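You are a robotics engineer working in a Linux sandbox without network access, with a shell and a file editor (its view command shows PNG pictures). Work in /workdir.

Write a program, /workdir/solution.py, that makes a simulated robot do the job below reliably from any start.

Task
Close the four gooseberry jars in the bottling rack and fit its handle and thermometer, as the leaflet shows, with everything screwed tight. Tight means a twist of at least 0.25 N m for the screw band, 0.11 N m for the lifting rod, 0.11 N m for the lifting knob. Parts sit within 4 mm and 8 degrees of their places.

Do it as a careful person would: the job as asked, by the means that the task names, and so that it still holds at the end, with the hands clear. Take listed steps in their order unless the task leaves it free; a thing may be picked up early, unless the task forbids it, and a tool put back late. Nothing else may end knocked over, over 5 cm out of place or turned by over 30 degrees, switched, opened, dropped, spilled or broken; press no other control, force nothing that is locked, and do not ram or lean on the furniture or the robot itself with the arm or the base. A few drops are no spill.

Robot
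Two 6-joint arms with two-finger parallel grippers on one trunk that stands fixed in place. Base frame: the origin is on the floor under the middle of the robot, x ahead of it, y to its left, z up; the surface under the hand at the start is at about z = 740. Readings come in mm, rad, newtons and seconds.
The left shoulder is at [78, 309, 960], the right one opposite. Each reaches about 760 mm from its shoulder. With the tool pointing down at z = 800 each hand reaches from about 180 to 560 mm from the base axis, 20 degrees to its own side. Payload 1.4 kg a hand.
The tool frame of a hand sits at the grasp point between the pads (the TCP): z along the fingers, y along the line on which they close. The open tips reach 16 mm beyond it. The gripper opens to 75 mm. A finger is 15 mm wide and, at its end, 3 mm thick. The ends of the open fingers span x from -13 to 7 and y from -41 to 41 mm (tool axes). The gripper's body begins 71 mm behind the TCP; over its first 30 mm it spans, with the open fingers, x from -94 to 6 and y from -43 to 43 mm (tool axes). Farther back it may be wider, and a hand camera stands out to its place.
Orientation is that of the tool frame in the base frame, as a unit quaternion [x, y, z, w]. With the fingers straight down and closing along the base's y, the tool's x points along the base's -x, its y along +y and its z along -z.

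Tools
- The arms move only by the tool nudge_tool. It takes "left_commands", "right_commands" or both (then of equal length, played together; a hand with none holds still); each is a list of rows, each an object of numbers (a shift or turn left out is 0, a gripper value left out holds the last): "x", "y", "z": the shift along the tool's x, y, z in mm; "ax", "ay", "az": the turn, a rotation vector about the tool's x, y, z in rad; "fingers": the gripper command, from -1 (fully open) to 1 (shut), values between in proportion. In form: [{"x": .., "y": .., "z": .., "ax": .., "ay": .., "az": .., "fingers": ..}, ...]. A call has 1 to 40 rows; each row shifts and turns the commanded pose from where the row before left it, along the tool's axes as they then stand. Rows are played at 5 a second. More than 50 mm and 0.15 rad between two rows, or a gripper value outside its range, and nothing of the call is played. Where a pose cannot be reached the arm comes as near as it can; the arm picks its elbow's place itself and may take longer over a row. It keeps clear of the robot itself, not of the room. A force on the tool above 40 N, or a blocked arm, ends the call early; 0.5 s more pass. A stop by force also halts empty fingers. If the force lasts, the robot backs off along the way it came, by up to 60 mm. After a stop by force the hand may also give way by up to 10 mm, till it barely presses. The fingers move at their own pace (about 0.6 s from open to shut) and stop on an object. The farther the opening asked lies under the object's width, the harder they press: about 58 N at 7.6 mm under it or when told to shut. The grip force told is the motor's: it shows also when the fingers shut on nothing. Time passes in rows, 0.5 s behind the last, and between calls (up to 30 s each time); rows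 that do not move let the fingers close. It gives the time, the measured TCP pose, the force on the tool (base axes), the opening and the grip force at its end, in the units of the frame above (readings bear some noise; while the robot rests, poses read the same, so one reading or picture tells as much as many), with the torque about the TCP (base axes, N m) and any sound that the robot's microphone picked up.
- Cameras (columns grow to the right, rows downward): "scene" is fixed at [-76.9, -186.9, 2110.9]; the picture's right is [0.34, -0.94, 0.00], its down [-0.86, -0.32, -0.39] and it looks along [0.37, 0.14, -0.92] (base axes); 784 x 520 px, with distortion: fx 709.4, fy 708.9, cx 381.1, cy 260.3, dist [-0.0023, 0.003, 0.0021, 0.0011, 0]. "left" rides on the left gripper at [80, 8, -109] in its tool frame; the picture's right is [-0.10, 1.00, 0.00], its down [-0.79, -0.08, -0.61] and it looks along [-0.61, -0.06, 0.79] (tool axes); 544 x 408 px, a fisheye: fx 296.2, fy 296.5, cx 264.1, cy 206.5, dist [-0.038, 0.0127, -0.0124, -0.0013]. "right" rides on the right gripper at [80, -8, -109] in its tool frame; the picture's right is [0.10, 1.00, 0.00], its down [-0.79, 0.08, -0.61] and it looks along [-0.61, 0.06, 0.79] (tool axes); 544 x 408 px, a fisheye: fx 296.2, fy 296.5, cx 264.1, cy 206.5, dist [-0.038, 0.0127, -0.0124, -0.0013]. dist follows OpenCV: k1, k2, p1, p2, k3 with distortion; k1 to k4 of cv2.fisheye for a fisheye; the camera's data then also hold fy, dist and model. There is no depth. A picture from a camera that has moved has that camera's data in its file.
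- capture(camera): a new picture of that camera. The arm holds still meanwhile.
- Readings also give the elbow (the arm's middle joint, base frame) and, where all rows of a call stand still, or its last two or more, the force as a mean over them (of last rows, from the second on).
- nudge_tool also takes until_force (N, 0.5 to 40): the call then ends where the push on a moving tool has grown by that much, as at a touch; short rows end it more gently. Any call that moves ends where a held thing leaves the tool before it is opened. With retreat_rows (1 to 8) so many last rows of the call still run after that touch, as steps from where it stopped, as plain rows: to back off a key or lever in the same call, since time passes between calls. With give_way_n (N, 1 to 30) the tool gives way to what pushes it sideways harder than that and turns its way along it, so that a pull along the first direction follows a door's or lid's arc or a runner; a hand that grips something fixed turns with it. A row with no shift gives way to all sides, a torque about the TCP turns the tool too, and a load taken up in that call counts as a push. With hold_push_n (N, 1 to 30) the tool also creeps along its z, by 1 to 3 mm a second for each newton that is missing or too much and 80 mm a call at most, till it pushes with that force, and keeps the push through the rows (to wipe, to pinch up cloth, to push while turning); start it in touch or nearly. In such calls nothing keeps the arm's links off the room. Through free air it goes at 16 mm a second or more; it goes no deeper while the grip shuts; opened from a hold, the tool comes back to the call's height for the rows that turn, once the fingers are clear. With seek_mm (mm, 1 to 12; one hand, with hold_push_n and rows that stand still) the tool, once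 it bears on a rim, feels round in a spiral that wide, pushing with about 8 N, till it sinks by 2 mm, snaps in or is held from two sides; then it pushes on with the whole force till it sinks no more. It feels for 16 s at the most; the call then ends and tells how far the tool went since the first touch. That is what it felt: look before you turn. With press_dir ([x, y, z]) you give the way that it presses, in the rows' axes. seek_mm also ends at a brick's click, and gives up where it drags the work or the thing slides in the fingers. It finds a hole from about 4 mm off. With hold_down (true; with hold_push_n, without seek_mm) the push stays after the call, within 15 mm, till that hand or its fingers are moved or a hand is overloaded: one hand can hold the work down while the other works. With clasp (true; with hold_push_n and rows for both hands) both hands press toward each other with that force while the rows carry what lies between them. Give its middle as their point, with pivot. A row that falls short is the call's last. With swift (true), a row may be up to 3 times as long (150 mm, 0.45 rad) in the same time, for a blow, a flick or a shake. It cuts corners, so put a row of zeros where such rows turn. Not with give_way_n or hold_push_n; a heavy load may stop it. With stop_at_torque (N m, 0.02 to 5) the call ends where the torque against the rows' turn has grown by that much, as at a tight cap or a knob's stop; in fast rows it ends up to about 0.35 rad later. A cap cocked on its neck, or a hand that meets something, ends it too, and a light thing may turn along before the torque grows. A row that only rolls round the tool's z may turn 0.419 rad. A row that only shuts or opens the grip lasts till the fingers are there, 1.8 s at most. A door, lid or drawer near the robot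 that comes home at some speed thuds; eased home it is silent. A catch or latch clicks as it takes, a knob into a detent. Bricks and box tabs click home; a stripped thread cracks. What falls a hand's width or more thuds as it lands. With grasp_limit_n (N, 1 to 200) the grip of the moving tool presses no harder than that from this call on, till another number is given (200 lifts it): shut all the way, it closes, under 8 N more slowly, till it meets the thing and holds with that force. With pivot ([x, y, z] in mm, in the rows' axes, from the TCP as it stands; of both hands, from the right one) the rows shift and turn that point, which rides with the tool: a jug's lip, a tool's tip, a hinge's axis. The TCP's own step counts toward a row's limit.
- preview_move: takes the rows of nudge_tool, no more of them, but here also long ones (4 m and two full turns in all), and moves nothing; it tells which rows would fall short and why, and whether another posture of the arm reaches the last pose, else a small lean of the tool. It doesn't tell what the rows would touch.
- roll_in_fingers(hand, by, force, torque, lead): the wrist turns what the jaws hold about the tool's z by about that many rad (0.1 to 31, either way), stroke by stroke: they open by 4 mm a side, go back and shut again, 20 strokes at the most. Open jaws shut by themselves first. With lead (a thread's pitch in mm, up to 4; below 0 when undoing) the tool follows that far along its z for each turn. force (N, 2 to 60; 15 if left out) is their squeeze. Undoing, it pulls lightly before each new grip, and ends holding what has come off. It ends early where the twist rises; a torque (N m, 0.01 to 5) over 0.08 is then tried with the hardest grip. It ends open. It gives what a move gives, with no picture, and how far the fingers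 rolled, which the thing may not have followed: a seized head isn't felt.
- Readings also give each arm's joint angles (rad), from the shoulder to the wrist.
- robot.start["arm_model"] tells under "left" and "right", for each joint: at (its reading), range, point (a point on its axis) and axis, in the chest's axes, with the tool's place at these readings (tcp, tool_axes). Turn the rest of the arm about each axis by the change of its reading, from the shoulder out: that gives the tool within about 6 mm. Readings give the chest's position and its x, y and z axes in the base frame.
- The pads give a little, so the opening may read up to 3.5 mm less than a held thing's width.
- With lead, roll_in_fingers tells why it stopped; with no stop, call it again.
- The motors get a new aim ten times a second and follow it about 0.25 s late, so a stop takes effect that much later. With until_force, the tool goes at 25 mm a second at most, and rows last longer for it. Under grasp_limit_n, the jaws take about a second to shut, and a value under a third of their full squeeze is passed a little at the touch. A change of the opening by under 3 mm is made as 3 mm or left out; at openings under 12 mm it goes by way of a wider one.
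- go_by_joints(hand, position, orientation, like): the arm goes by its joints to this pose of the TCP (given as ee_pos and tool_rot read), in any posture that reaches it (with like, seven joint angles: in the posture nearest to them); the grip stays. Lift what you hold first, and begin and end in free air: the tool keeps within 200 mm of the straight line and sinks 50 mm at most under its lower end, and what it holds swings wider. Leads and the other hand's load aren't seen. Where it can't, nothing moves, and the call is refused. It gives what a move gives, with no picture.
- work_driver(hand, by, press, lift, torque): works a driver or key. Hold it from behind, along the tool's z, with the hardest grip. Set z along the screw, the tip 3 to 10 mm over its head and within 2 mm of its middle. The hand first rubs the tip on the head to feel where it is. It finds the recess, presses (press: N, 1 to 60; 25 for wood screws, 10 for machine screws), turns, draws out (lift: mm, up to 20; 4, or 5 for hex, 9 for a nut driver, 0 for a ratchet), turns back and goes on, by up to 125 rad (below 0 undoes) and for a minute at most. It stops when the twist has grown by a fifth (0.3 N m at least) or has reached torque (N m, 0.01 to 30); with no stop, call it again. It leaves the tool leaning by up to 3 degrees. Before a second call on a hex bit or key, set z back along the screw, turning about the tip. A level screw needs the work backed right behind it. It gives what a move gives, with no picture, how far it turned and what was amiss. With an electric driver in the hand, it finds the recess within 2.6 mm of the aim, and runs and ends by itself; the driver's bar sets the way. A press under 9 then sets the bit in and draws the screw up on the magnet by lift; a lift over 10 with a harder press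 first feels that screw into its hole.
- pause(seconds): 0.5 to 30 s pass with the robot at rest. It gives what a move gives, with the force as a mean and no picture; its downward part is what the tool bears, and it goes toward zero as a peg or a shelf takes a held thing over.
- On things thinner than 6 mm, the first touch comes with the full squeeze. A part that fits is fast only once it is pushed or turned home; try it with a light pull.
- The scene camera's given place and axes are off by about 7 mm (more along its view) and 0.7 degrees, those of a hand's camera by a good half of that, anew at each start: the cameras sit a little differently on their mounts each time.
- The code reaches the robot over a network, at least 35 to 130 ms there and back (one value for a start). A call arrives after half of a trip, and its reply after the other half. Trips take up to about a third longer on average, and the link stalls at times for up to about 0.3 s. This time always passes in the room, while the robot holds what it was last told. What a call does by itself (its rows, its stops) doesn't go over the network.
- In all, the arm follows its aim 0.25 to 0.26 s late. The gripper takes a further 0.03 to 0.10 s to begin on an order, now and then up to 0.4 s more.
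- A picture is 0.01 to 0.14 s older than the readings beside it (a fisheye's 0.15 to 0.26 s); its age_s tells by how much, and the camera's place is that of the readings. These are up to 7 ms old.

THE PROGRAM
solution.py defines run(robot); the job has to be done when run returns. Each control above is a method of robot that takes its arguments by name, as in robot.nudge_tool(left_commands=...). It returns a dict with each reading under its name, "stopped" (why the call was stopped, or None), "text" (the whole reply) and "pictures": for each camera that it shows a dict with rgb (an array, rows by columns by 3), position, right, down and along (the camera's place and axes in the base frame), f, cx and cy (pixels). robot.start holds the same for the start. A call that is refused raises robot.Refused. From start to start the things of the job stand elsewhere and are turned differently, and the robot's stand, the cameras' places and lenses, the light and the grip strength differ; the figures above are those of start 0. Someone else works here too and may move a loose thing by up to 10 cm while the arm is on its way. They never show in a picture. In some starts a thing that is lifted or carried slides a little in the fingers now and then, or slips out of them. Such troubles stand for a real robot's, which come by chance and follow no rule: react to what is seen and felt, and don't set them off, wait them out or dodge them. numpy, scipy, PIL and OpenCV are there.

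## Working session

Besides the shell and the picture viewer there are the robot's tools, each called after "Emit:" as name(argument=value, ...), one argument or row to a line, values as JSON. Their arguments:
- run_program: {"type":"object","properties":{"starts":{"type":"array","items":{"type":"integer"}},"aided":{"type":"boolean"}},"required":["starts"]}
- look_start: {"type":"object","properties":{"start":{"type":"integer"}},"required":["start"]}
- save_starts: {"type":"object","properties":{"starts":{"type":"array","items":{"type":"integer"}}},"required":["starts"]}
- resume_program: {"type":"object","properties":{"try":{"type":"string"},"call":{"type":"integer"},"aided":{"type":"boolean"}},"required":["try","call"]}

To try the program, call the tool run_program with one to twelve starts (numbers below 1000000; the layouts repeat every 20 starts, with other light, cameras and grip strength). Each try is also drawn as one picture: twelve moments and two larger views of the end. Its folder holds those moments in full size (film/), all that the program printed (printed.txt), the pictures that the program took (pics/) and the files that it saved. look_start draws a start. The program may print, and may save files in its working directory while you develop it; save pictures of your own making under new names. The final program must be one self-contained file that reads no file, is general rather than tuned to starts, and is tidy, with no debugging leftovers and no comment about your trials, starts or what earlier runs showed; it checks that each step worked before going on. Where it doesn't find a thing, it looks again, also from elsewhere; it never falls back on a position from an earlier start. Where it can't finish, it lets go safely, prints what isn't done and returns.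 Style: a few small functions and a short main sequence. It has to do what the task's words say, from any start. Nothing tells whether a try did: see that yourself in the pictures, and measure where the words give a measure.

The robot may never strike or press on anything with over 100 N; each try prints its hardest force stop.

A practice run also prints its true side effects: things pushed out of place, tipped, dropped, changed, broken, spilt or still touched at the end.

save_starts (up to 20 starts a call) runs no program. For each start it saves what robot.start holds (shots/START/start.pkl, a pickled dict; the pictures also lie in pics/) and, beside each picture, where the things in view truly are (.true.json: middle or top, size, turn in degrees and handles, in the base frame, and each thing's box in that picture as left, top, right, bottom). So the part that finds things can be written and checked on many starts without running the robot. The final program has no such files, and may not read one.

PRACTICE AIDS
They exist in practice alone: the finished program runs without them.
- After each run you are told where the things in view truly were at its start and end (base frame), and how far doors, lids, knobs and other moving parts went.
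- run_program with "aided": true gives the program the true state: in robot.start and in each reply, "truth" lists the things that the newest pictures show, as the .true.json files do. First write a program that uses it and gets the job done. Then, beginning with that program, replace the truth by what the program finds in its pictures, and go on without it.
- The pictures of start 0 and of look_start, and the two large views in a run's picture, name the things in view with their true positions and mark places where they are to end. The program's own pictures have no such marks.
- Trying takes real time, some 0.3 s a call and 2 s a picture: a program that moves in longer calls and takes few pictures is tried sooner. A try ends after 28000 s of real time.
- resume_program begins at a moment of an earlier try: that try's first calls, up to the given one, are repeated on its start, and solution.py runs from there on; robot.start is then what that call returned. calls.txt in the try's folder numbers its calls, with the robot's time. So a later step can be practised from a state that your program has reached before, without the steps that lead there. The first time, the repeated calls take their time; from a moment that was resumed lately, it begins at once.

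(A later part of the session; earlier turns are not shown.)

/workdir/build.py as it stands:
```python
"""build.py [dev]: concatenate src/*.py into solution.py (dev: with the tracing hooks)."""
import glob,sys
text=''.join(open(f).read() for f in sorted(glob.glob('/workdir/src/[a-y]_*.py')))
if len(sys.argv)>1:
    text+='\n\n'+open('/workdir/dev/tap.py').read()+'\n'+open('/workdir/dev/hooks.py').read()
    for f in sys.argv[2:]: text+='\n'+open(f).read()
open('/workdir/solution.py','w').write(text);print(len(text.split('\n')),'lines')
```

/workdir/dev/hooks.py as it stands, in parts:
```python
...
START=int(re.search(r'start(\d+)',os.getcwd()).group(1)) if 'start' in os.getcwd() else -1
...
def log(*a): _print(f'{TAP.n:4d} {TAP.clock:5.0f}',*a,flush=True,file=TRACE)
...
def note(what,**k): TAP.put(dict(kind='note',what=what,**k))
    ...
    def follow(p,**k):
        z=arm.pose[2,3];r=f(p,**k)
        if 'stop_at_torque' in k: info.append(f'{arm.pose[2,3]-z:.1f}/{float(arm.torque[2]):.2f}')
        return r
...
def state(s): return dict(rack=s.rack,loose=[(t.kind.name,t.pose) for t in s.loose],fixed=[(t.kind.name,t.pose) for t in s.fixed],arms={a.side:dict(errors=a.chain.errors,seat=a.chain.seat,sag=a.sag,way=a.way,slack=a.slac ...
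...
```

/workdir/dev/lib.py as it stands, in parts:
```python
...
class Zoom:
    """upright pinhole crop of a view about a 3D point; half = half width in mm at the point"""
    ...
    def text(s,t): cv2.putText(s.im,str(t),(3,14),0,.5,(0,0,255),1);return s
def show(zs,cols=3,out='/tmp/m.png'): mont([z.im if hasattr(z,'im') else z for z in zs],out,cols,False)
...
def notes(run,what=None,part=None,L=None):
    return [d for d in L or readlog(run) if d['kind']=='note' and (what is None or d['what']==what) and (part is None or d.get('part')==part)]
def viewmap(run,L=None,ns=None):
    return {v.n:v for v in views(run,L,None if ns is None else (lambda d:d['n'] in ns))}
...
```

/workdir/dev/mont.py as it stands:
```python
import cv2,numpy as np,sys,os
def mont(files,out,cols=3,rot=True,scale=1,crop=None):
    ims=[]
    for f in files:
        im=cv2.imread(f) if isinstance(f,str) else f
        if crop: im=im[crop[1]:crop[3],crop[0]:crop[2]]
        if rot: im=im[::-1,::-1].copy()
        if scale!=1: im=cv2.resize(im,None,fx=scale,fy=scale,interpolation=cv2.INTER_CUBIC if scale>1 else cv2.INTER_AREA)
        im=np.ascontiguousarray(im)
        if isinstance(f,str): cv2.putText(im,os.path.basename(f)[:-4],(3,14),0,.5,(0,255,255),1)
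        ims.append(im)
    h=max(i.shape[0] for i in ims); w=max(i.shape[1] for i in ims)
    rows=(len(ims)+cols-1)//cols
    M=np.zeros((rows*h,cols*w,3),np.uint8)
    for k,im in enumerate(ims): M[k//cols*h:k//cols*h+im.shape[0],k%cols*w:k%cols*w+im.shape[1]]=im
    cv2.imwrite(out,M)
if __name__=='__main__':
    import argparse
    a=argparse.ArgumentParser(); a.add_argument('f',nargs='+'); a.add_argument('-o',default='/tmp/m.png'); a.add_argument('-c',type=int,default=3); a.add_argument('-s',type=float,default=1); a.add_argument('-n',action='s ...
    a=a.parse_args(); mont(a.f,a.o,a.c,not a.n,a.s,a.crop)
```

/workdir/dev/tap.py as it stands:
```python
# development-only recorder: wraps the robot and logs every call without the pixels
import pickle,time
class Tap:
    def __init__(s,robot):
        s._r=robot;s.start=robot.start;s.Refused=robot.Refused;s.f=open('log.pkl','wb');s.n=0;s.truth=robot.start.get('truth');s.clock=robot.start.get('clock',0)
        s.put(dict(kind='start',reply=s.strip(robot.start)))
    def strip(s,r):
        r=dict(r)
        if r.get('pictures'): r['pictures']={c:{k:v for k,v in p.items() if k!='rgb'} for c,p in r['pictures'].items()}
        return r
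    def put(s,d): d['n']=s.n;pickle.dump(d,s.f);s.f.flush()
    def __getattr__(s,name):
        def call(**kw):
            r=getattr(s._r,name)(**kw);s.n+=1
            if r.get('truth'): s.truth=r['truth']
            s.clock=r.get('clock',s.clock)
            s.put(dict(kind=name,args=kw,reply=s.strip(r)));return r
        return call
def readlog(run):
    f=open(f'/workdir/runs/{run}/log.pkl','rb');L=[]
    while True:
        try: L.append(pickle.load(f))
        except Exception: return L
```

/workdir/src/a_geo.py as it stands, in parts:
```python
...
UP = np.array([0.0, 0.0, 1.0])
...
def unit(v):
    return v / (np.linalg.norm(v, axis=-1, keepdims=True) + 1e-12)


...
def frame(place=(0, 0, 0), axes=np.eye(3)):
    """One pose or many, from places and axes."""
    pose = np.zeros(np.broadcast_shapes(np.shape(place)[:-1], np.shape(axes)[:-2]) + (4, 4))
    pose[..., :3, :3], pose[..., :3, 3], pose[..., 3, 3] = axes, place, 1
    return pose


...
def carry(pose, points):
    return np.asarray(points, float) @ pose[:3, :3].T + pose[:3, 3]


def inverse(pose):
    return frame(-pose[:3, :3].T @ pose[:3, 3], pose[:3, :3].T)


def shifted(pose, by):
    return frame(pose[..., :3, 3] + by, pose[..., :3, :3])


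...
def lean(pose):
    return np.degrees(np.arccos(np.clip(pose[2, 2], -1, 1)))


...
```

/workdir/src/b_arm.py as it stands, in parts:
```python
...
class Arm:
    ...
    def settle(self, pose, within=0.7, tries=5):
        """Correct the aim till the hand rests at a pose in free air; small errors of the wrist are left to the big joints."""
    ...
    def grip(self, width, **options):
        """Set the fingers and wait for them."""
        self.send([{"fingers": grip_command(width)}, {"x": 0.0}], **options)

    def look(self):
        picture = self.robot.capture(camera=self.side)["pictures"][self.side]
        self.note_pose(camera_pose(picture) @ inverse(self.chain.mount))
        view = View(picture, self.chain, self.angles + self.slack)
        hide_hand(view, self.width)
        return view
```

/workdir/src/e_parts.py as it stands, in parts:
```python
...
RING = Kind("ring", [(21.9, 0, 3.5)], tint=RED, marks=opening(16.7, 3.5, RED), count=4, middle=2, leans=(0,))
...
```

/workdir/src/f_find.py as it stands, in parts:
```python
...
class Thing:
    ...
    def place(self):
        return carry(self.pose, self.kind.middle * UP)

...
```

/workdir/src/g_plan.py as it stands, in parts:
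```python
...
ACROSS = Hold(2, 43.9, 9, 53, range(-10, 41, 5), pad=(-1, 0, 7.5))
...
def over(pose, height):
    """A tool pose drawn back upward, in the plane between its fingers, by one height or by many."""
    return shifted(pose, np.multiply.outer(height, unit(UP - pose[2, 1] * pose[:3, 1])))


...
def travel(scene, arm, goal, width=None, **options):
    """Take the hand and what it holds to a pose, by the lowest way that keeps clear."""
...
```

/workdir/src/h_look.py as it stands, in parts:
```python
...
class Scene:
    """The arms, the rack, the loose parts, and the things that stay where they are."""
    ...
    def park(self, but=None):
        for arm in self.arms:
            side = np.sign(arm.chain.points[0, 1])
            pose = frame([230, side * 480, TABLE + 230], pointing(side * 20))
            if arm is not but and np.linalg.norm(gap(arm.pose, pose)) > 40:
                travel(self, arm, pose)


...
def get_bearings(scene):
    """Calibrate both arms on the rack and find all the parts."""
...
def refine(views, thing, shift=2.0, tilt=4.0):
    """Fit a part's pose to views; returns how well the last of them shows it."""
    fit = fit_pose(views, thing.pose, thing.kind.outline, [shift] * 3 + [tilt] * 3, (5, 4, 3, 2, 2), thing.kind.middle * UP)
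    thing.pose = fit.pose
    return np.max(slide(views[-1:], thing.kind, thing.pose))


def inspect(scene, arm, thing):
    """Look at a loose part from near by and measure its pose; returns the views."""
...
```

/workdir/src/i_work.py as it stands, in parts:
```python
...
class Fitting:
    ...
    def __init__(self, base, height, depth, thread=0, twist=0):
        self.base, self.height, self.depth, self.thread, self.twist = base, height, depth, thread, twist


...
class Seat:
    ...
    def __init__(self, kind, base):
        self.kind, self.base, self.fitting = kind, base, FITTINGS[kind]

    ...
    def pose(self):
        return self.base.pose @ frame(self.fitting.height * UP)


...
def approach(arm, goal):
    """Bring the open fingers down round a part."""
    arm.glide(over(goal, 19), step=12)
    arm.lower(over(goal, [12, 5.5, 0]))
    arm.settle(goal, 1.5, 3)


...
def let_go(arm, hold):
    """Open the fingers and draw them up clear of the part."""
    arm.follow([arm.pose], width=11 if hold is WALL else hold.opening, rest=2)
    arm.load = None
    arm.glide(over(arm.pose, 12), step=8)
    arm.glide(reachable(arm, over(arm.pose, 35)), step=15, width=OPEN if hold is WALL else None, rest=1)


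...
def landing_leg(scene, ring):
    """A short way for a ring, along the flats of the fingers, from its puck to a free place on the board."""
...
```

Emit:
run_program(
  starts=[24,29,33],
  aided=true,
)

```text
start 24: the program ran to its end; ended at 245 s after 147 calls; force stops 0; side effects: none; picture: runs/046_start24/film.png
truly, at the start (base frame, mm): bottling rack middle [410.0, 50.0, 765.0], turned -90.0 degrees; gooseberry jar middle [439.0, -321.0, 776.0], turned -50.0 degrees; rubber ring middle [285.0, 235.0, 764.0], turned -90.0 degrees; glass lid middle [255.0, 94.0, 751.0], turned 39.0 degrees; gooseberry jar middle [616.0, -123.0, 776.0], turned -180.0 degrees; rubber ring middle [360.0, 235.0, 764.0], turned -90.0 degrees; glass lid middle [360.0, 310.0, 761.0], turned -90.0 degrees; gooseberry jar middle [316.0, -339.0, 776.0], turned -113.0 degrees; rubber ring middle [435.0, 235.0, 764.0], turned -90.0 degrees; glass lid middle [435.0, 310.0, 761.0], turned -90.0 degrees; gooseberry jar middle [552.0, 40.0, 776.0], turned -106.0 degrees; rubber ring middle [510.0, 235.0, 764.0], turned -90.0 degrees; glass lid middle [546.0, 456.0, 751.0], turned 119.0 degrees; bottling thermometer middle [510.0, 385.0, 821.0], turned -90.0 degrees; screw band middle [263.0, -27.0, 750.0], turned -57.0 degrees; screw band middle [355.0, -251.0, 760.0], turned -83.0 degrees
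truly, at the end (base frame, mm): bottling rack middle [410.0, 50.0, 765.0], turned -90.0 degrees; gooseberry jar middle [439.0, -321.0, 776.0], turned -50.0 degrees; rubber ring middle [285.0, 243.0, 763.0], turned -92.0 degrees; glass lid middle [255.0, 94.0, 751.0], turned 39.0 degrees; gooseberry jar middle [616.0, -123.0, 776.0], turned -180.0 degrees; rubber ring middle [354.0, 230.0, 764.0], turned -74.0 degrees; glass lid middle [360.0, 310.0, 761.0], turned -90.0 degrees; gooseberry jar middle [316.0, -339.0, 776.0], turned -113.0 degrees; rubber ring middle [430.0, 228.0, 763.0], turned -90.0 degrees; glass lid middle [435.0, 310.0, 761.0], turned -90.0 degrees; gooseberry jar middle [552.0, 40.0, 776.0], turned -106.0 degrees; rubber ring middle [502.0, 212.0, 772.0], turned -27.0 degrees; glass lid middle [546.0, 456.0, 751.0], turned 119.0 degrees; bottling thermometer middle [510.0, 385.0, 821.0], turned -90.0 degrees; screw band middle [263.0, -27.0, 750.0], turned -57.0 degrees; screw band middle [355.0, -251.0, 760.0], turned -83.0 degrees

start 29: the program ran to its end; ended at 275 s after 183 calls; force stops 0; side effects: none; picture: runs/046_start29/film.png
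truly, at the start (base frame, mm): bottling rack middle [440.0, 59.0, 765.0], turned -103.0 degrees; gooseberry jar middle [494.0, -106.0, 786.0], turned 134.0 degrees; rubber ring middle [335.0, 235.0, 764.0], turned -90.0 degrees; glass lid middle [313.0, 443.0, 755.0], turned -100.0 degrees; gooseberry jar middle [605.0, -59.0, 776.0], turned -102.0 degrees; rubber ring middle [410.0, 235.0, 764.0], turned -90.0 degrees; glass lid middle [410.0, 310.0, 761.0], turned -90.0 degrees; gooseberry jar middle [624.0, -149.0, 782.0], turned -136.0 degrees; rubber ring middle [485.0, 235.0, 764.0], turned -90.0 degrees; glass lid middle [485.0, 310.0, 761.0], turned -90.0 degrees; gooseberry jar middle [499.0, -314.0, 780.0], turned 121.0 degrees; rubber ring middle [560.0, 235.0, 764.0], turned -90.0 degrees; glass lid middle [544.0, 481.0, 751.0], turned 104.0 degrees; bottling thermometer middle [560.0, 385.0, 821.0], turned -90.0 degrees; screw band middle [315.0, -247.0, 760.0], turned 148.0 degrees; screw band middle [410.0, -233.0, 760.0], turned -90.0 degrees
truly, at the end (base frame, mm): bottling rack middle [440.0, 59.0, 765.0], turned -103.0 degrees; gooseberry jar middle [494.0, -106.0, 786.0], turned 134.0 degrees; rubber ring middle [337.0, 234.0, 766.0], turned -90.0 degrees; glass lid middle [312.0, 443.0, 755.0], turned -103.0 degrees; gooseberry jar middle [605.0, -59.0, 776.0], turned -102.0 degrees; rubber ring middle [551.0, 155.0, 742.0], turned -15.0 degrees; glass lid middle [410.0, 310.0, 761.0], turned -90.0 degrees; gooseberry jar middle [624.0, -149.0, 782.0], turned -136.0 degrees; rubber ring middle [486.0, 236.0, 766.0], turned -96.0 degrees; glass lid middle [485.0, 310.0, 761.0], turned -90.0 degrees; gooseberry jar middle [499.0, -314.0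, 780.0], turned 121.0 degrees; rubber ring middle [562.0, 234.0, 766.0], turned -89.0 degrees; bottling thermometer middle [560.0, 384.0, 821.0], turned -90.0 degrees; screw band middle [315.0, -247.0, 760.0], turned 148.0 degrees; screw band middle [410.0, -233.0, 760.0], turned -90.0 degrees; screw band middle [490.0, -233.0, 760.0], turned -90.0 degrees

start 33: the program ran to its end; ended at 338 s after 251 calls; force stops 0; side effects: none; picture: runs/046_start33/film.png
truly, at the start (base frame, mm): bottling rack middle [458.0, -62.0, 765.0], turned -90.0 degrees; gooseberry jar middle [375.0, -257.0, 786.0], turned -99.0 degrees; rubber ring middle [335.0, 135.0, 764.0], turned -90.0 degrees; glass lid middle [281.0, 301.0, 752.0], turned -100.0 degrees; gooseberry jar middle [584.0, -226.0, 786.0], turned -9.0 degrees; rubber ring middle [410.0, 135.0, 764.0], turned -90.0 degrees; glass lid middle [410.0, 210.0, 761.0], turned -90.0 degrees; gooseberry jar middle [604.0, -128.0, 776.0], turned 164.0 degrees; rubber ring middle [485.0, 135.0, 764.0], turned -90.0 degrees; glass lid middle [485.0, 210.0, 761.0], turned -90.0 degrees; gooseberry jar middle [299.0, -162.0, 776.0], turned 87.0 degrees; rubber ring middle [560.0, 135.0, 764.0], turned -90.0 degrees; glass lid middle [500.0, 377.0, 751.0], turned -165.0 degrees; bottling thermometer middle [560.0, 285.0, 821.0], turned -90.0 degrees; screw band middle [386.0, -421.0, 750.0], turned 176.0 degrees; screw band middle [410.0, -333.0, 760.0], turned -90.0 degrees
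truly, at the end (base frame, mm): bottling rack middle [458.0, -62.0, 765.0], turned -90.0 degrees; gooseberry jar middle [375.0, -257.0, 786.0], turned -99.0 degrees; rubber ring middle [335.0, 135.0, 764.0], turned -87.0 degrees; glass lid middle [281.0, 301.0, 752.0], turned -99.0 degrees; gooseberry jar middle [584.0, -226.0, 786.0], turned -9.0 degrees; rubber ring middle [410.0, 135.0, 764.0], turned -90.0 degrees; glass lid middle [410.0, 210.0, 761.0], turned -90.0 degrees; gooseberry jar middle [604.0, -128.0, 776.0], turned 164.0 degrees; rubber ring middle [485.0, 135.0, 764.0], turned -87.0 degrees; glass lid middle [485.0, 210.0, 761.0], turned -90.0 degrees; gooseberry jar middle [299.0, -162.0, 776.0], turned 87.0 degrees; rubber ring middle [558.0, 137.0, 766.0], turned -89.0 degrees; bottling thermometer middle [560.0, 286.0, 821.0], turned -90.0 degrees; screw band middle [386.0, -421.0, 750.0], turned 176.0 degrees; screw band middle [410.0, -333.0, 760.0], turned -90.0 degrees; screw band middle [490.0, -333.0, 760.0], turned -90.0 degrees
```

```bash
cd /workdir; for f in runs/046_*/trace.txt; do echo $f; grep -h -E "HOLD|OFF| T " $f | cut -c17-230; done
```

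```text
runs/046_start24/trace.txt
yaw -30.0 cmd 41.0 d 4.6 w 43.6 g 17.4 -> 40.8 g 0.8 row 3  hand 15.2 ring [-2.  0. 10.] tilt 2 y -90.0
-6. -7. -1.] 33
yaw -30.0 cmd 41.0 d 4.7 w 43.6 g 17.5 -> 40.7 g 0.4 row 3  hand 17.2 ring [ 1. -2. 12.] tilt 3 y -88.0
-5. -5.  0.] 34
yaw -30.0 cmd 42.5 d 3.6 w 43.9 g 7.6 -> 42.7 g 0.7 row 3  hand 16.6 ring [-1.  1.  9.] tilt 1 y -89.0
-12. -20.   8.] 90
yaw -30.0 cmd 41.0 d 4.9 w 43.6 g 17.1 -> 40.8 g 0.4 row 3  hand 17.1 ring [ 0.  0. 11.] tilt 1 y -90.0
 0.  8. -1.] 32
runs/046_start29/trace.txt
yaw -30.0 cmd 43.0 d 4.8 w 43.9 g 5.8 -> 44.3 g 0.3 row 3  hand 15.0 ring [-1.  0. 12.] tilt 3 y -90.0
yaw -14.0 cmd 39.0 d 4.7 w 42.4 g 25.4 -> 37.4 g 0.0 row 3  hand 12.4 ring [ 27. -22.  11.] tilt 85 y -13.0
-75.   0.   0.] 0
yaw -30.0 cmd 42.0 d 4.3 w 43.8 g 9.5 -> 42.2 g 0.3 row 4  hand 15.1 ring [ 1. -1. 11.] tilt 1 y -90.0
yaw -15.0 cmd 41.5 d 5.6 w 42.6 g 7.0 -> 41.5 g 1.0 row 3  hand 16.7 ring [2. 0. 9.] tilt 4 y -90.0
 2. -1.  2.] 10
yaw -30.0 cmd 40.0 d 4.8 w 43.4 g 25.2 -> 38.7 g 0.5 row 3  hand 9.0 ring [-1.  0.  4.] tilt 2 y -94.0
yaw -21.0 cmd 41.5 d 3.9 w 42.6 g 10.7 -> 40.6 g 0.1 row 3  hand 13.7 ring [1. 1. 5.] tilt 5 y -97.0
1. 1. 2.] 7
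yaw -30.0 cmd 42.0 d 4.1 w 43.8 g 9.3 -> 42.0 g 0.5 row 3  hand 13.4 ring [0. 0. 2.] tilt 6 y -88.0
yaw -12.0 cmd 40.0 d 3.1 w 42.5 g 20.2 -> 38.6 g 0.4 row 3  hand 13.4 ring [ 0.  1. 11.] tilt 10 y -91.0
3. 0. 2.] 11
runs/046_start33/trace.txt
yaw -30.0 cmd 43.0 d 4.5 w 44.2 g 6.1 -> 43.2 g 0.6 row 3  hand 14.9 ring [-1. -1. 11.] tilt 1 y -90.0
 1. -1.  2.] 6
yaw -30.0 cmd 41.5 d 5.5 w 43.5 g 16.3 -> 40.6 g 0.7 row 3  hand 15.2 ring [ 2. -1.  9.] tilt 1 y -90.0
 1. -1.  2.] 6
yaw -30.0 cmd 41.0 d 3.7 w 43.5 g 16.5 -> 40.6 g 0.5 row 3  hand 11.6 ring [-2.  0.  6.] tilt 1 y -89.0
yaw -13.0 cmd 41.5 d 4.5 w 42.6 g 8.6 -> 41.3 g 1.5 row 3  hand 11.4 ring [-1.  1.  7.] tilt 3 y -87.0
yaw -12.0 cmd 42.5 d 4.3 w 42.9 g 3.7 -> 42.2 g 0.5 row 3  hand 11.9 ring [-2.  0. 11.] tilt 1 y -87.0
 1. -1.  2.] 6
yaw -30.0 cmd 43.0 d 3.5 w 44.2 g 5.7 -> 43.2 g 0.3 row 3  hand 15.9 ring [0. 0. 8.] tilt 1 y -90.0
yaw -14.0 cmd 41.0 d 3.4 w 42.6 g 11.6 -> 40.6 g 0.5 row 3  hand 10.4 ring [-1.  1.  4.] tilt 5 y -88.0
yaw -14.0 cmd 40.0 d 2.3 w 42.6 g 22.7 -> 38.7 g 0.4 row 3  hand 12.0 ring [-1.  2.  5.] tilt 2 y -86.0
yaw -12.0 cmd 41.5 d 4.1 w 42.6 g 12.6 -> 40.6 g 0.3 row 3  hand 12.6 ring [0. 1. 8.] tilt 3 y -86.0
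yaw -26.0 cmd 42.0 d 4.0 w 43.8 g 12.3 -> 41.9 g 0.7 row 3  hand 10.6 ring [-2.  1.  6.] tilt 3 y -86.0
yaw -11.0 cmd 40.0 d 3.6 w 42.6 g 18.4 -> 39.7 g 0.2 row 3  hand 11.5 ring [-1.  1.  9.] tilt 9 y -89.0
yaw -13.0 cmd 41.0 d 3.7 w 42.6 g 11.6 -> 40.6 g 0.4 row 3  hand 12.6 ring [1. 1. 9.] tilt 4 y -88.0
yaw -14.0 cmd 43.0 d 4.1 w 42.9 g 0.0 -> 42.9 g 0.1 None hand 13.5 ring [0. 1. 0.] tilt 0 y -89.0
yaw -29.0 cmd 42.5 d 3.7 w 43.8 g 12.9 -> 43.2 g 8.6 row 3  hand 10.0 ring [-4.  2.  4.] tilt 7 y -89.0
-2.  2.  2.] 8
```

```bash
cd /workdir
sed -i 's/for way in compass(24):/for way in compass(12, 15):/' src/i_work.py
cat > /tmp/ringexp.py <<'EOF'
def run(robot):
    global TAP
    TAP=Tap(robot);s=Scene(TAP);get_bearings(s);note('state',part='x',**state(s))
    rings=sorted([t for t in s.loose if t.kind is RING],key=lambda t:abs(t.place[0]-430))
    width,lim,depth,steps=PARAMS[START]
    ACROSS.__init__(2,43.9,9,53,range(-10, 41, 5),pad=(-1,0,depth))
    for ring in rings:
      for attempt in range(2):
       try:
        leg=landing_leg(s,ring);arm=leg.arm
        V=inspect(s,arm,ring);z=ring.pose[2,3];ring.pose=frame([*ring.pose[:2,3],762]);home=ring.pose.copy();leg=landing_leg(s,ring);arm=leg.arm
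        s.park(but=arm);travel(s,arm,over(home@leg.grasp,25),width=53,rest=1);refine(V+[arm.look()],ring);home=frame([*ring.pose[:2,3],762])
        approach(arm,home@leg.grasp);arm.settle(home@leg.grasp,1.0,3)
        start,way=arm.pose,(leg.end[:3,3]-home[:3,3])*[1,1,0]
        arm.grip(width,grasp_limit_n=lim);w=arm.width;g=arm.squeeze;d0=(inverse(arm.pose)@[*home[:2,3],763.8,1])[:3]
        P=shifted(start,np.array([min(a,np.linalg.norm(way))*unit(way)+h*UP for a,h in steps]))
        ok=arm.follow(P)
        w2=arm.width;g2=arm.squeeze;end=arm.pose[:3,3]-start[:3,3]
        def tr(): return min([t for t in TAP.truth if 'ring' in t['name'] and not any(o is not ring and np.hypot(*(np.array(t['centre'][:2])-o.place[:2]))<12 for o in rings)] or [dict(centre=[0,0,0],tilt=0)],key=lambda t:np.hypot(*(np.array(t['centre'][:2])-leg.end[:2,3])))
        if not ok: arm.follow(P[-1:])
        w3=arm.width;g3=arm.squeeze
        let_go(arm,ACROSS);arm.look();t=tr()
        log(f'HOP {arm.side[0]} pitch {180-lean(leg.grasp):.0f} z {z:.1f} d {d0} w {w} g {g} -> {w2} g {g2} -> {w3} g {g3} way {way[:2]} hand {end} ring {np.array(t["centre"])-home[:3,3]} tilt {t["tilt"]}')
        if np.linalg.norm(np.array(t['centre'])-home[:3,3])>5: ring.pose=frame(t['centre']);break
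       except Trouble as e: log('T',e)
EOF
cat > /tmp/cfg.py <<'EOF'
A=[(0,20),(45,18),(99,3)];C=[(0,22),(27,21),(99,18),(99,3)]
PARAMS={24:(41.2,200,4,A),29:(41.2,200,4,C),38:(41.2,200,4,A),33:(41.2,200,4,C)}
EOF
python build.py dev /tmp/ringexp.py /tmp/cfg.py
```

```text
1807 lines
```

Emit:
run_program(
  starts=[24,29,33,38],
  aided=true,
)

```text
start 24: the program ran to its end; ended at 262 s after 145 calls; force stops 0; side effects: none; picture: runs/047_start24/film.png
truly, at the start (base frame, mm): bottling rack middle [410.0, 50.0, 765.0], turned -90.0 degrees; gooseberry jar middle [439.0, -321.0, 776.0], turned -50.0 degrees; rubber ring middle [285.0, 235.0, 764.0], turned -90.0 degrees; glass lid middle [255.0, 94.0, 751.0], turned 39.0 degrees; gooseberry jar middle [616.0, -123.0, 776.0], turned -180.0 degrees; rubber ring middle [360.0, 235.0, 764.0], turned -90.0 degrees; glass lid middle [360.0, 310.0, 761.0], turned -90.0 degrees; gooseberry jar middle [316.0, -339.0, 776.0], turned -113.0 degrees; rubber ring middle [435.0, 235.0, 764.0], turned -90.0 degrees; glass lid middle [435.0, 310.0, 761.0], turned -90.0 degrees; gooseberry jar middle [552.0, 40.0, 776.0], turned -106.0 degrees; rubber ring middle [510.0, 235.0, 764.0], turned -90.0 degrees; glass lid middle [546.0, 456.0, 751.0], turned 119.0 degrees; bottling thermometer middle [510.0, 385.0, 821.0], turned -90.0 degrees; screw band middle [263.0, -27.0, 750.0], turned -57.0 degrees; screw band middle [355.0, -251.0, 760.0], turned -83.0 degrees
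truly, at the end (base frame, mm): bottling rack middle [410.0, 50.0, 765.0], turned -90.0 degrees; gooseberry jar middle [439.0, -321.0, 776.0], turned -50.0 degrees; rubber ring middle [317.0, 269.0, 752.0], turned -85.0 degrees; glass lid middle [255.0, 94.0, 751.0], turned 39.0 degrees; gooseberry jar middle [616.0, -123.0, 776.0], turned -180.0 degrees; rubber ring middle [367.0, 195.0, 752.0], turned -92.0 degrees; glass lid middle [360.0, 310.0, 761.0], turned -90.0 degrees; gooseberry jar middle [316.0, -339.0, 776.0], turned -113.0 degrees; rubber ring middle [438.0, 214.0, 762.0], turned -119.0 degrees; glass lid middle [434.0, 310.0, 761.0], turned -90.0 degrees; gooseberry jar middle [552.0, 40.0, 776.0], turned -106.0 degrees; rubber ring middle [497.0, 282.0, 752.0], turned -88.0 degrees; glass lid middle [546.0, 456.0, 751.0], turned 119.0 degrees; bottling thermometer middle [510.0, 385.0, 821.0], turned -90.0 degrees; screw band middle [263.0, -27.0, 750.0], turned -57.0 degrees; screw band middle [355.0, -251.0, 760.0], turned -83.0 degrees

start 29: the program ran to its end; ended at 246 s after 138 calls; force stops 0; side effects: none; picture: runs/047_start29/film.png
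truly, at the start (base frame, mm): bottling rack middle [440.0, 59.0, 765.0], turned -103.0 degrees; gooseberry jar middle [494.0, -106.0, 786.0], turned 134.0 degrees; rubber ring middle [335.0, 235.0, 764.0], turned -90.0 degrees; glass lid middle [313.0, 443.0, 755.0], turned -100.0 degrees; gooseberry jar middle [605.0, -59.0, 776.0], turned -102.0 degrees; rubber ring middle [410.0, 235.0, 764.0], turned -90.0 degrees; glass lid middle [410.0, 310.0, 761.0], turned -90.0 degrees; gooseberry jar middle [624.0, -149.0, 782.0], turned -136.0 degrees; rubber ring middle [485.0, 235.0, 764.0], turned -90.0 degrees; glass lid middle [485.0, 310.0, 761.0], turned -90.0 degrees; gooseberry jar middle [499.0, -314.0, 780.0], turned 121.0 degrees; rubber ring middle [560.0, 235.0, 764.0], turned -90.0 degrees; glass lid middle [544.0, 481.0, 751.0], turned 104.0 degrees; bottling thermometer middle [560.0, 385.0, 821.0], turned -90.0 degrees; screw band middle [315.0, -247.0, 760.0], turned 148.0 degrees; screw band middle [410.0, -233.0, 760.0], turned -90.0 degrees
truly, at the end (base frame, mm): bottling rack middle [440.0, 59.0, 765.0], turned -103.0 degrees; gooseberry jar middle [494.0, -106.0, 786.0], turned 134.0 degrees; rubber ring middle [369.0, 273.0, 752.0], turned -90.0 degrees; glass lid middle [312.0, 443.0, 755.0], turned -103.0 degrees; gooseberry jar middle [605.0, -59.0, 776.0], turned -102.0 degrees; rubber ring middle [433.0, 259.0, 760.0], turned -86.0 degrees; glass lid middle [408.0, 312.0, 761.0], turned -91.0 degrees; gooseberry jar middle [624.0, -149.0, 782.0], turned -136.0 degrees; rubber ring middle [490.0, 210.0, 762.0], turned -93.0 degrees; glass lid middle [484.0, 310.0, 761.0], turned -90.0 degrees; gooseberry jar middle [499.0, -314.0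, 780.0], turned 121.0 degrees; rubber ring middle [531.0, 255.0, 760.0], turned -92.0 degrees; glass lid middle [544.0, 481.0, 751.0], turned 104.0 degrees; bottling thermometer middle [560.0, 384.0, 821.0], turned -90.0 degrees; screw band middle [315.0, -247.0, 760.0], turned 148.0 degrees; screw band middle [410.0, -233.0, 760.0], turned -90.0 degrees

start 33: the program ran to its end; ended at 271 s after 147 calls; force stops 0; side effects: none; picture: runs/047_start33/film.png
truly, at the start (base frame, mm): bottling rack middle [458.0, -62.0, 765.0], turned -90.0 degrees; gooseberry jar middle [375.0, -257.0, 786.0], turned -99.0 degrees; rubber ring middle [335.0, 135.0, 764.0], turned -90.0 degrees; glass lid middle [281.0, 301.0, 752.0], turned -100.0 degrees; gooseberry jar middle [584.0, -226.0, 786.0], turned -9.0 degrees; rubber ring middle [410.0, 135.0, 764.0], turned -90.0 degrees; glass lid middle [410.0, 210.0, 761.0], turned -90.0 degrees; gooseberry jar middle [604.0, -128.0, 776.0], turned 164.0 degrees; rubber ring middle [485.0, 135.0, 764.0], turned -90.0 degrees; glass lid middle [485.0, 210.0, 761.0], turned -90.0 degrees; gooseberry jar middle [299.0, -162.0, 776.0], turned 87.0 degrees; rubber ring middle [560.0, 135.0, 764.0], turned -90.0 degrees; glass lid middle [500.0, 377.0, 751.0], turned -165.0 degrees; bottling thermometer middle [560.0, 285.0, 821.0], turned -90.0 degrees; screw band middle [386.0, -421.0, 750.0], turned 176.0 degrees; screw band middle [410.0, -333.0, 760.0], turned -90.0 degrees
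truly, at the end (base frame, mm): bottling rack middle [458.0, -62.0, 765.0], turned -90.0 degrees; gooseberry jar middle [375.0, -257.0, 786.0], turned -99.0 degrees; rubber ring middle [335.0, 136.0, 766.0], turned -91.0 degrees; glass lid middle [281.0, 301.0, 752.0], turned -99.0 degrees; gooseberry jar middle [584.0, -226.0, 786.0], turned -9.0 degrees; rubber ring middle [414.0, 113.0, 762.0], turned -94.0 degrees; glass lid middle [410.0, 210.0, 761.0], turned -90.0 degrees; gooseberry jar middle [604.0, -128.0, 776.0], turned 164.0 degrees; rubber ring middle [462.0, 160.0, 761.0], turned -93.0 degrees; glass lid middle [485.0, 210.0, 761.0], turned -90.0 degrees; gooseberry jar middle [299.0, -162.0, 776.0], turned 87.0 degrees; rubber ring middle [533.0, 165.0, 752.0], turned -90.0 degrees; bottling thermometer middle [560.0, 285.0, 821.0], turned -90.0 degrees; screw band middle [386.0, -421.0, 750.0], turned 176.0 degrees; screw band middle [410.0, -333.0, 760.0], turned -90.0 degrees; screw band middle [490.0, -333.0, 760.0], turned -90.0 degrees

start 38: the program ran to its end; ended at 277 s after 143 calls; force stops 0; side effects: none; picture: runs/047_start38/film.png
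truly, at the start (base frame, mm): bottling rack middle [467.0, -28.0, 765.0], turned -88.0 degrees; gooseberry jar middle [308.0, -170.0, 781.0], turned 126.0 degrees; rubber ring middle [335.0, 135.0, 764.0], turned -90.0 degrees; glass lid middle [329.0, 376.0, 751.0], turned 54.0 degrees; gooseberry jar middle [449.0, -213.0, 786.0], turned 1.0 degrees; rubber ring middle [410.0, 135.0, 764.0], turned -90.0 degrees; glass lid middle [410.0, 210.0, 761.0], turned -90.0 degrees; gooseberry jar middle [621.0, -414.0, 776.0], turned 101.0 degrees; rubber ring middle [485.0, 135.0, 764.0], turned -90.0 degrees; glass lid middle [485.0, 210.0, 761.0], turned -90.0 degrees; gooseberry jar middle [627.0, -257.0, 782.0], turned 138.0 degrees; rubber ring middle [560.0, 135.0, 764.0], turned -90.0 degrees; glass lid middle [604.0, 34.0, 751.0], turned -110.0 degrees; bottling thermometer middle [560.0, 285.0, 821.0], turned -90.0 degrees; screw band middle [299.0, -315.0, 760.0], turned -4.0 degrees; screw band middle [410.0, -342.0, 760.0], turned -89.0 degrees
truly, at the end (base frame, mm): bottling rack middle [467.0, -28.0, 765.0], turned -88.0 degrees; gooseberry jar middle [308.0, -170.0, 781.0], turned 126.0 degrees; rubber ring middle [366.0, 103.0, 752.0], turned -89.0 degrees; glass lid middle [329.0, 376.0, 751.0], turned 54.0 degrees; gooseberry jar middle [449.0, -213.0, 786.0], turned 1.0 degrees; rubber ring middle [423.0, 83.0, 749.0], turned -91.0 degrees; glass lid middle [409.0, 210.0, 761.0], turned -90.0 degrees; gooseberry jar middle [621.0, -414.0, 776.0], turned 101.0 degrees; rubber ring middle [498.0, 86.0, 750.0], turned -89.0 degrees; glass lid middle [484.0, 210.0, 761.0], turned -90.0 degrees; gooseberry jar middle [627.0, -257.0, 782.0],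 turned 138.0 degrees; rubber ring middle [525.0, 170.0, 752.0], turned -90.0 degrees; glass lid middle [604.0, 34.0, 751.0], turned -110.0 degrees; bottling thermometer middle [559.0, 285.0, 821.0], turned -90.0 degrees; screw band middle [299.0, -315.0, 760.0], turned -4.0 degrees; screw band middle [410.0, -342.0, 760.0], turned -89.0 degrees
```

```bash
cd /workdir; for f in runs/047_*/trace.txt; do echo $f; grep -h -E "HOP| T " $f | cut -c16-230; done
```

```text
runs/047_start24/trace.txt
l pitch 0 z 758.7 d [-1.2  0.2  3.7] w 42.6 g 10.3 -> 41.0 g 0.1 -> 41.0 g 0.1 way [ 13.4 -50.2] hand [ 14.3 -45.8  13.7] ring [  4.9 -10.4   0. ] tilt 29
l pitch 5 z 760.3 d [-1.  -0.9  3.8] w 42.6 g 9.6 -> 41.1 g 1.0 -> 41.0 g 0.0 way [ 13.6 -50. ] hand [  9.5 -27.2  19.6] ring [ 10.5 -30.8 -10. ] tilt 0
l pitch 10 z 758.1 d [-2.1  0.4  2.9] w 42.6 g 9.7 -> 41.0 g 0.2 -> 41.0 g 0.0 way [-14.1  50.2] hand [-12.9  47.8   7.7] ring [-13.5  58.4 -10. ] tilt 0
l pitch 5 z 762.2 d [-0.5  0.5  4.2] w 42.6 g 9.9 -> 41.1 g 0.2 -> 41.0 g 0.1 way [36.1 37.2] hand [14.8 15.9 19.2] ring [ 34.4  42.6 -10. ] tilt 0
runs/047_start29/trace.txt
l pitch 0 z 762.2 d [-0.4  1.5  3.1] w 42.6 g 8.7 -> 41.1 g 0.5 -> 41.0 g 0.1 way [36.3 36.9] hand [23.7 25.6 17. ] ring [25.  19.3 -2. ] tilt 24
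l pitch 5 z 762.1 d [ 0.2 -0.4  3.7] w 42.6 g 8.5 -> 41.0 g 0.0 -> 41.0 g 0.1 way [ 13.1 -50.3] hand [  8.8 -34.8  23.5] ring [  7.1 -28.6   0. ] tilt 28
l pitch 5 z 763.3 d [-1.6  0.8  3.6] w 42.6 g 9.0 -> 41.2 g 0.7 -> 41.2 g 0.6 way [36.2 37.1] hand [21.4 22.5 21.6] ring [ 35.   33.8 -10. ] tilt 0
l pitch 10 z 761.3 d [-1.6 -0.1  5.7] w 42.6 g 9.0 -> 41.1 g 1.1 -> 41.0 g 0.0 way [-37.4  36.7] hand [-27.9  22.6  18.2] ring [-25.8  16.5  -2. ] tilt 23
runs/047_start33/trace.txt
l pitch 0 z 763.0 d [-0.8 -0.5  3.7] w 42.6 g 9.6 -> 41.0 g 0.1 -> 41.0 g 0.1 way [ 13.3 -50.3] hand [  8.1 -35.1  21.6] ring [  7.3 -29.    0. ] tilt 29
l pitch 0 z 761.0 d [-1.5 -0.1  3.2] w 42.6 g 9.9 -> 41.0 g 0.0 -> 41.0 g 0.1 way [-37.1  36.6] hand [-23.4  26.8  18.8] ring [-19.6  17.7  -1. ] tilt 25
r pitch 20 z 767.4 d [-0.7 -1.6  6.3] w 42.6 g 9.4 -> 42.6 g 9.8 -> 42.6 g 9.8 way [11.9 50. ] hand [-0.7  7.8  0.7] ring [ 1.4 -5.9  4. ] tilt 6
l pitch 10 z 760.2 d [ 0.1 -0.3  5.3] w 42.6 g 10.3 -> 41.3 g 0.4 -> 41.0 g 0.1 way [-37.9  36.7] hand [-2.5  5.6 15.9] ring [-24.3  22.7 -10. ] tilt 0
runs/047_start38/trace.txt
l pitch 0 z 763.2 d [-0.5 -1.   3.8] w 42.6 g 9.1 -> 41.0 g 0.5 -> 41.0 g 0.4 way [ 13.4 -50.2] hand [  9.7 -40.7  17. ] ring [ 13.7 -54.2 -13. ] tilt 20
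l pitch 5 z 760.7 d [-0.8 -0.5  4.5] w 42.7 g 9.9 -> 41.0 g 0.2 -> 41.0 g 0.1 way [ 14.1 -50.1] hand [ 15.1 -44.7  18.9] ring [ 14.6 -51.  -12. ] tilt 23
l pitch 0 z 765.2 d [-0.7 -0.6  3.6] w 42.7 g 9.1 -> 41.0 g 0.1 -> 41.0 g 0.1 way [ 36.7 -36.9] hand [ 32.7 -30.1  15.4] ring [ 33.6 -33.9 -10. ] tilt 0
l pitch 15 z 760.5 d [-1.6 -0.7  3.1] w 42.7 g 9.8 -> 41.2 g 0.9 -> 41.2 g 0.9 way [-36.9  36.7] hand [-34.   34.4   9.6] ring [-33.8  32.9 -10. ] tilt 0
```

```bash
cd /workdir
cat > /tmp/a.py <<'EOF'
from lib import *
zs=[]
for run in ['038_start13','038_start4']:
    L=readlog(run);N=[d for d in notes(run,part='knob',L=L) if 'views' in d]
    V=viewmap(run,L,{n for d in N for n in d['views']})
    seen=set()
    for d in N:
        for n in d['views']:
            if n in seen: continue
            seen.add(n)
            if len(seen)>8: break
            z=Zoom(V[n],carry(d['pose'],[0,0,18]),34,380,.8);z.text(f"{run[4:]} {d['what']} {n}");zs.append(z)
show(zs[:12],4)
EOF
dev/py /tmp/a.py
```

```text
(no output)
```

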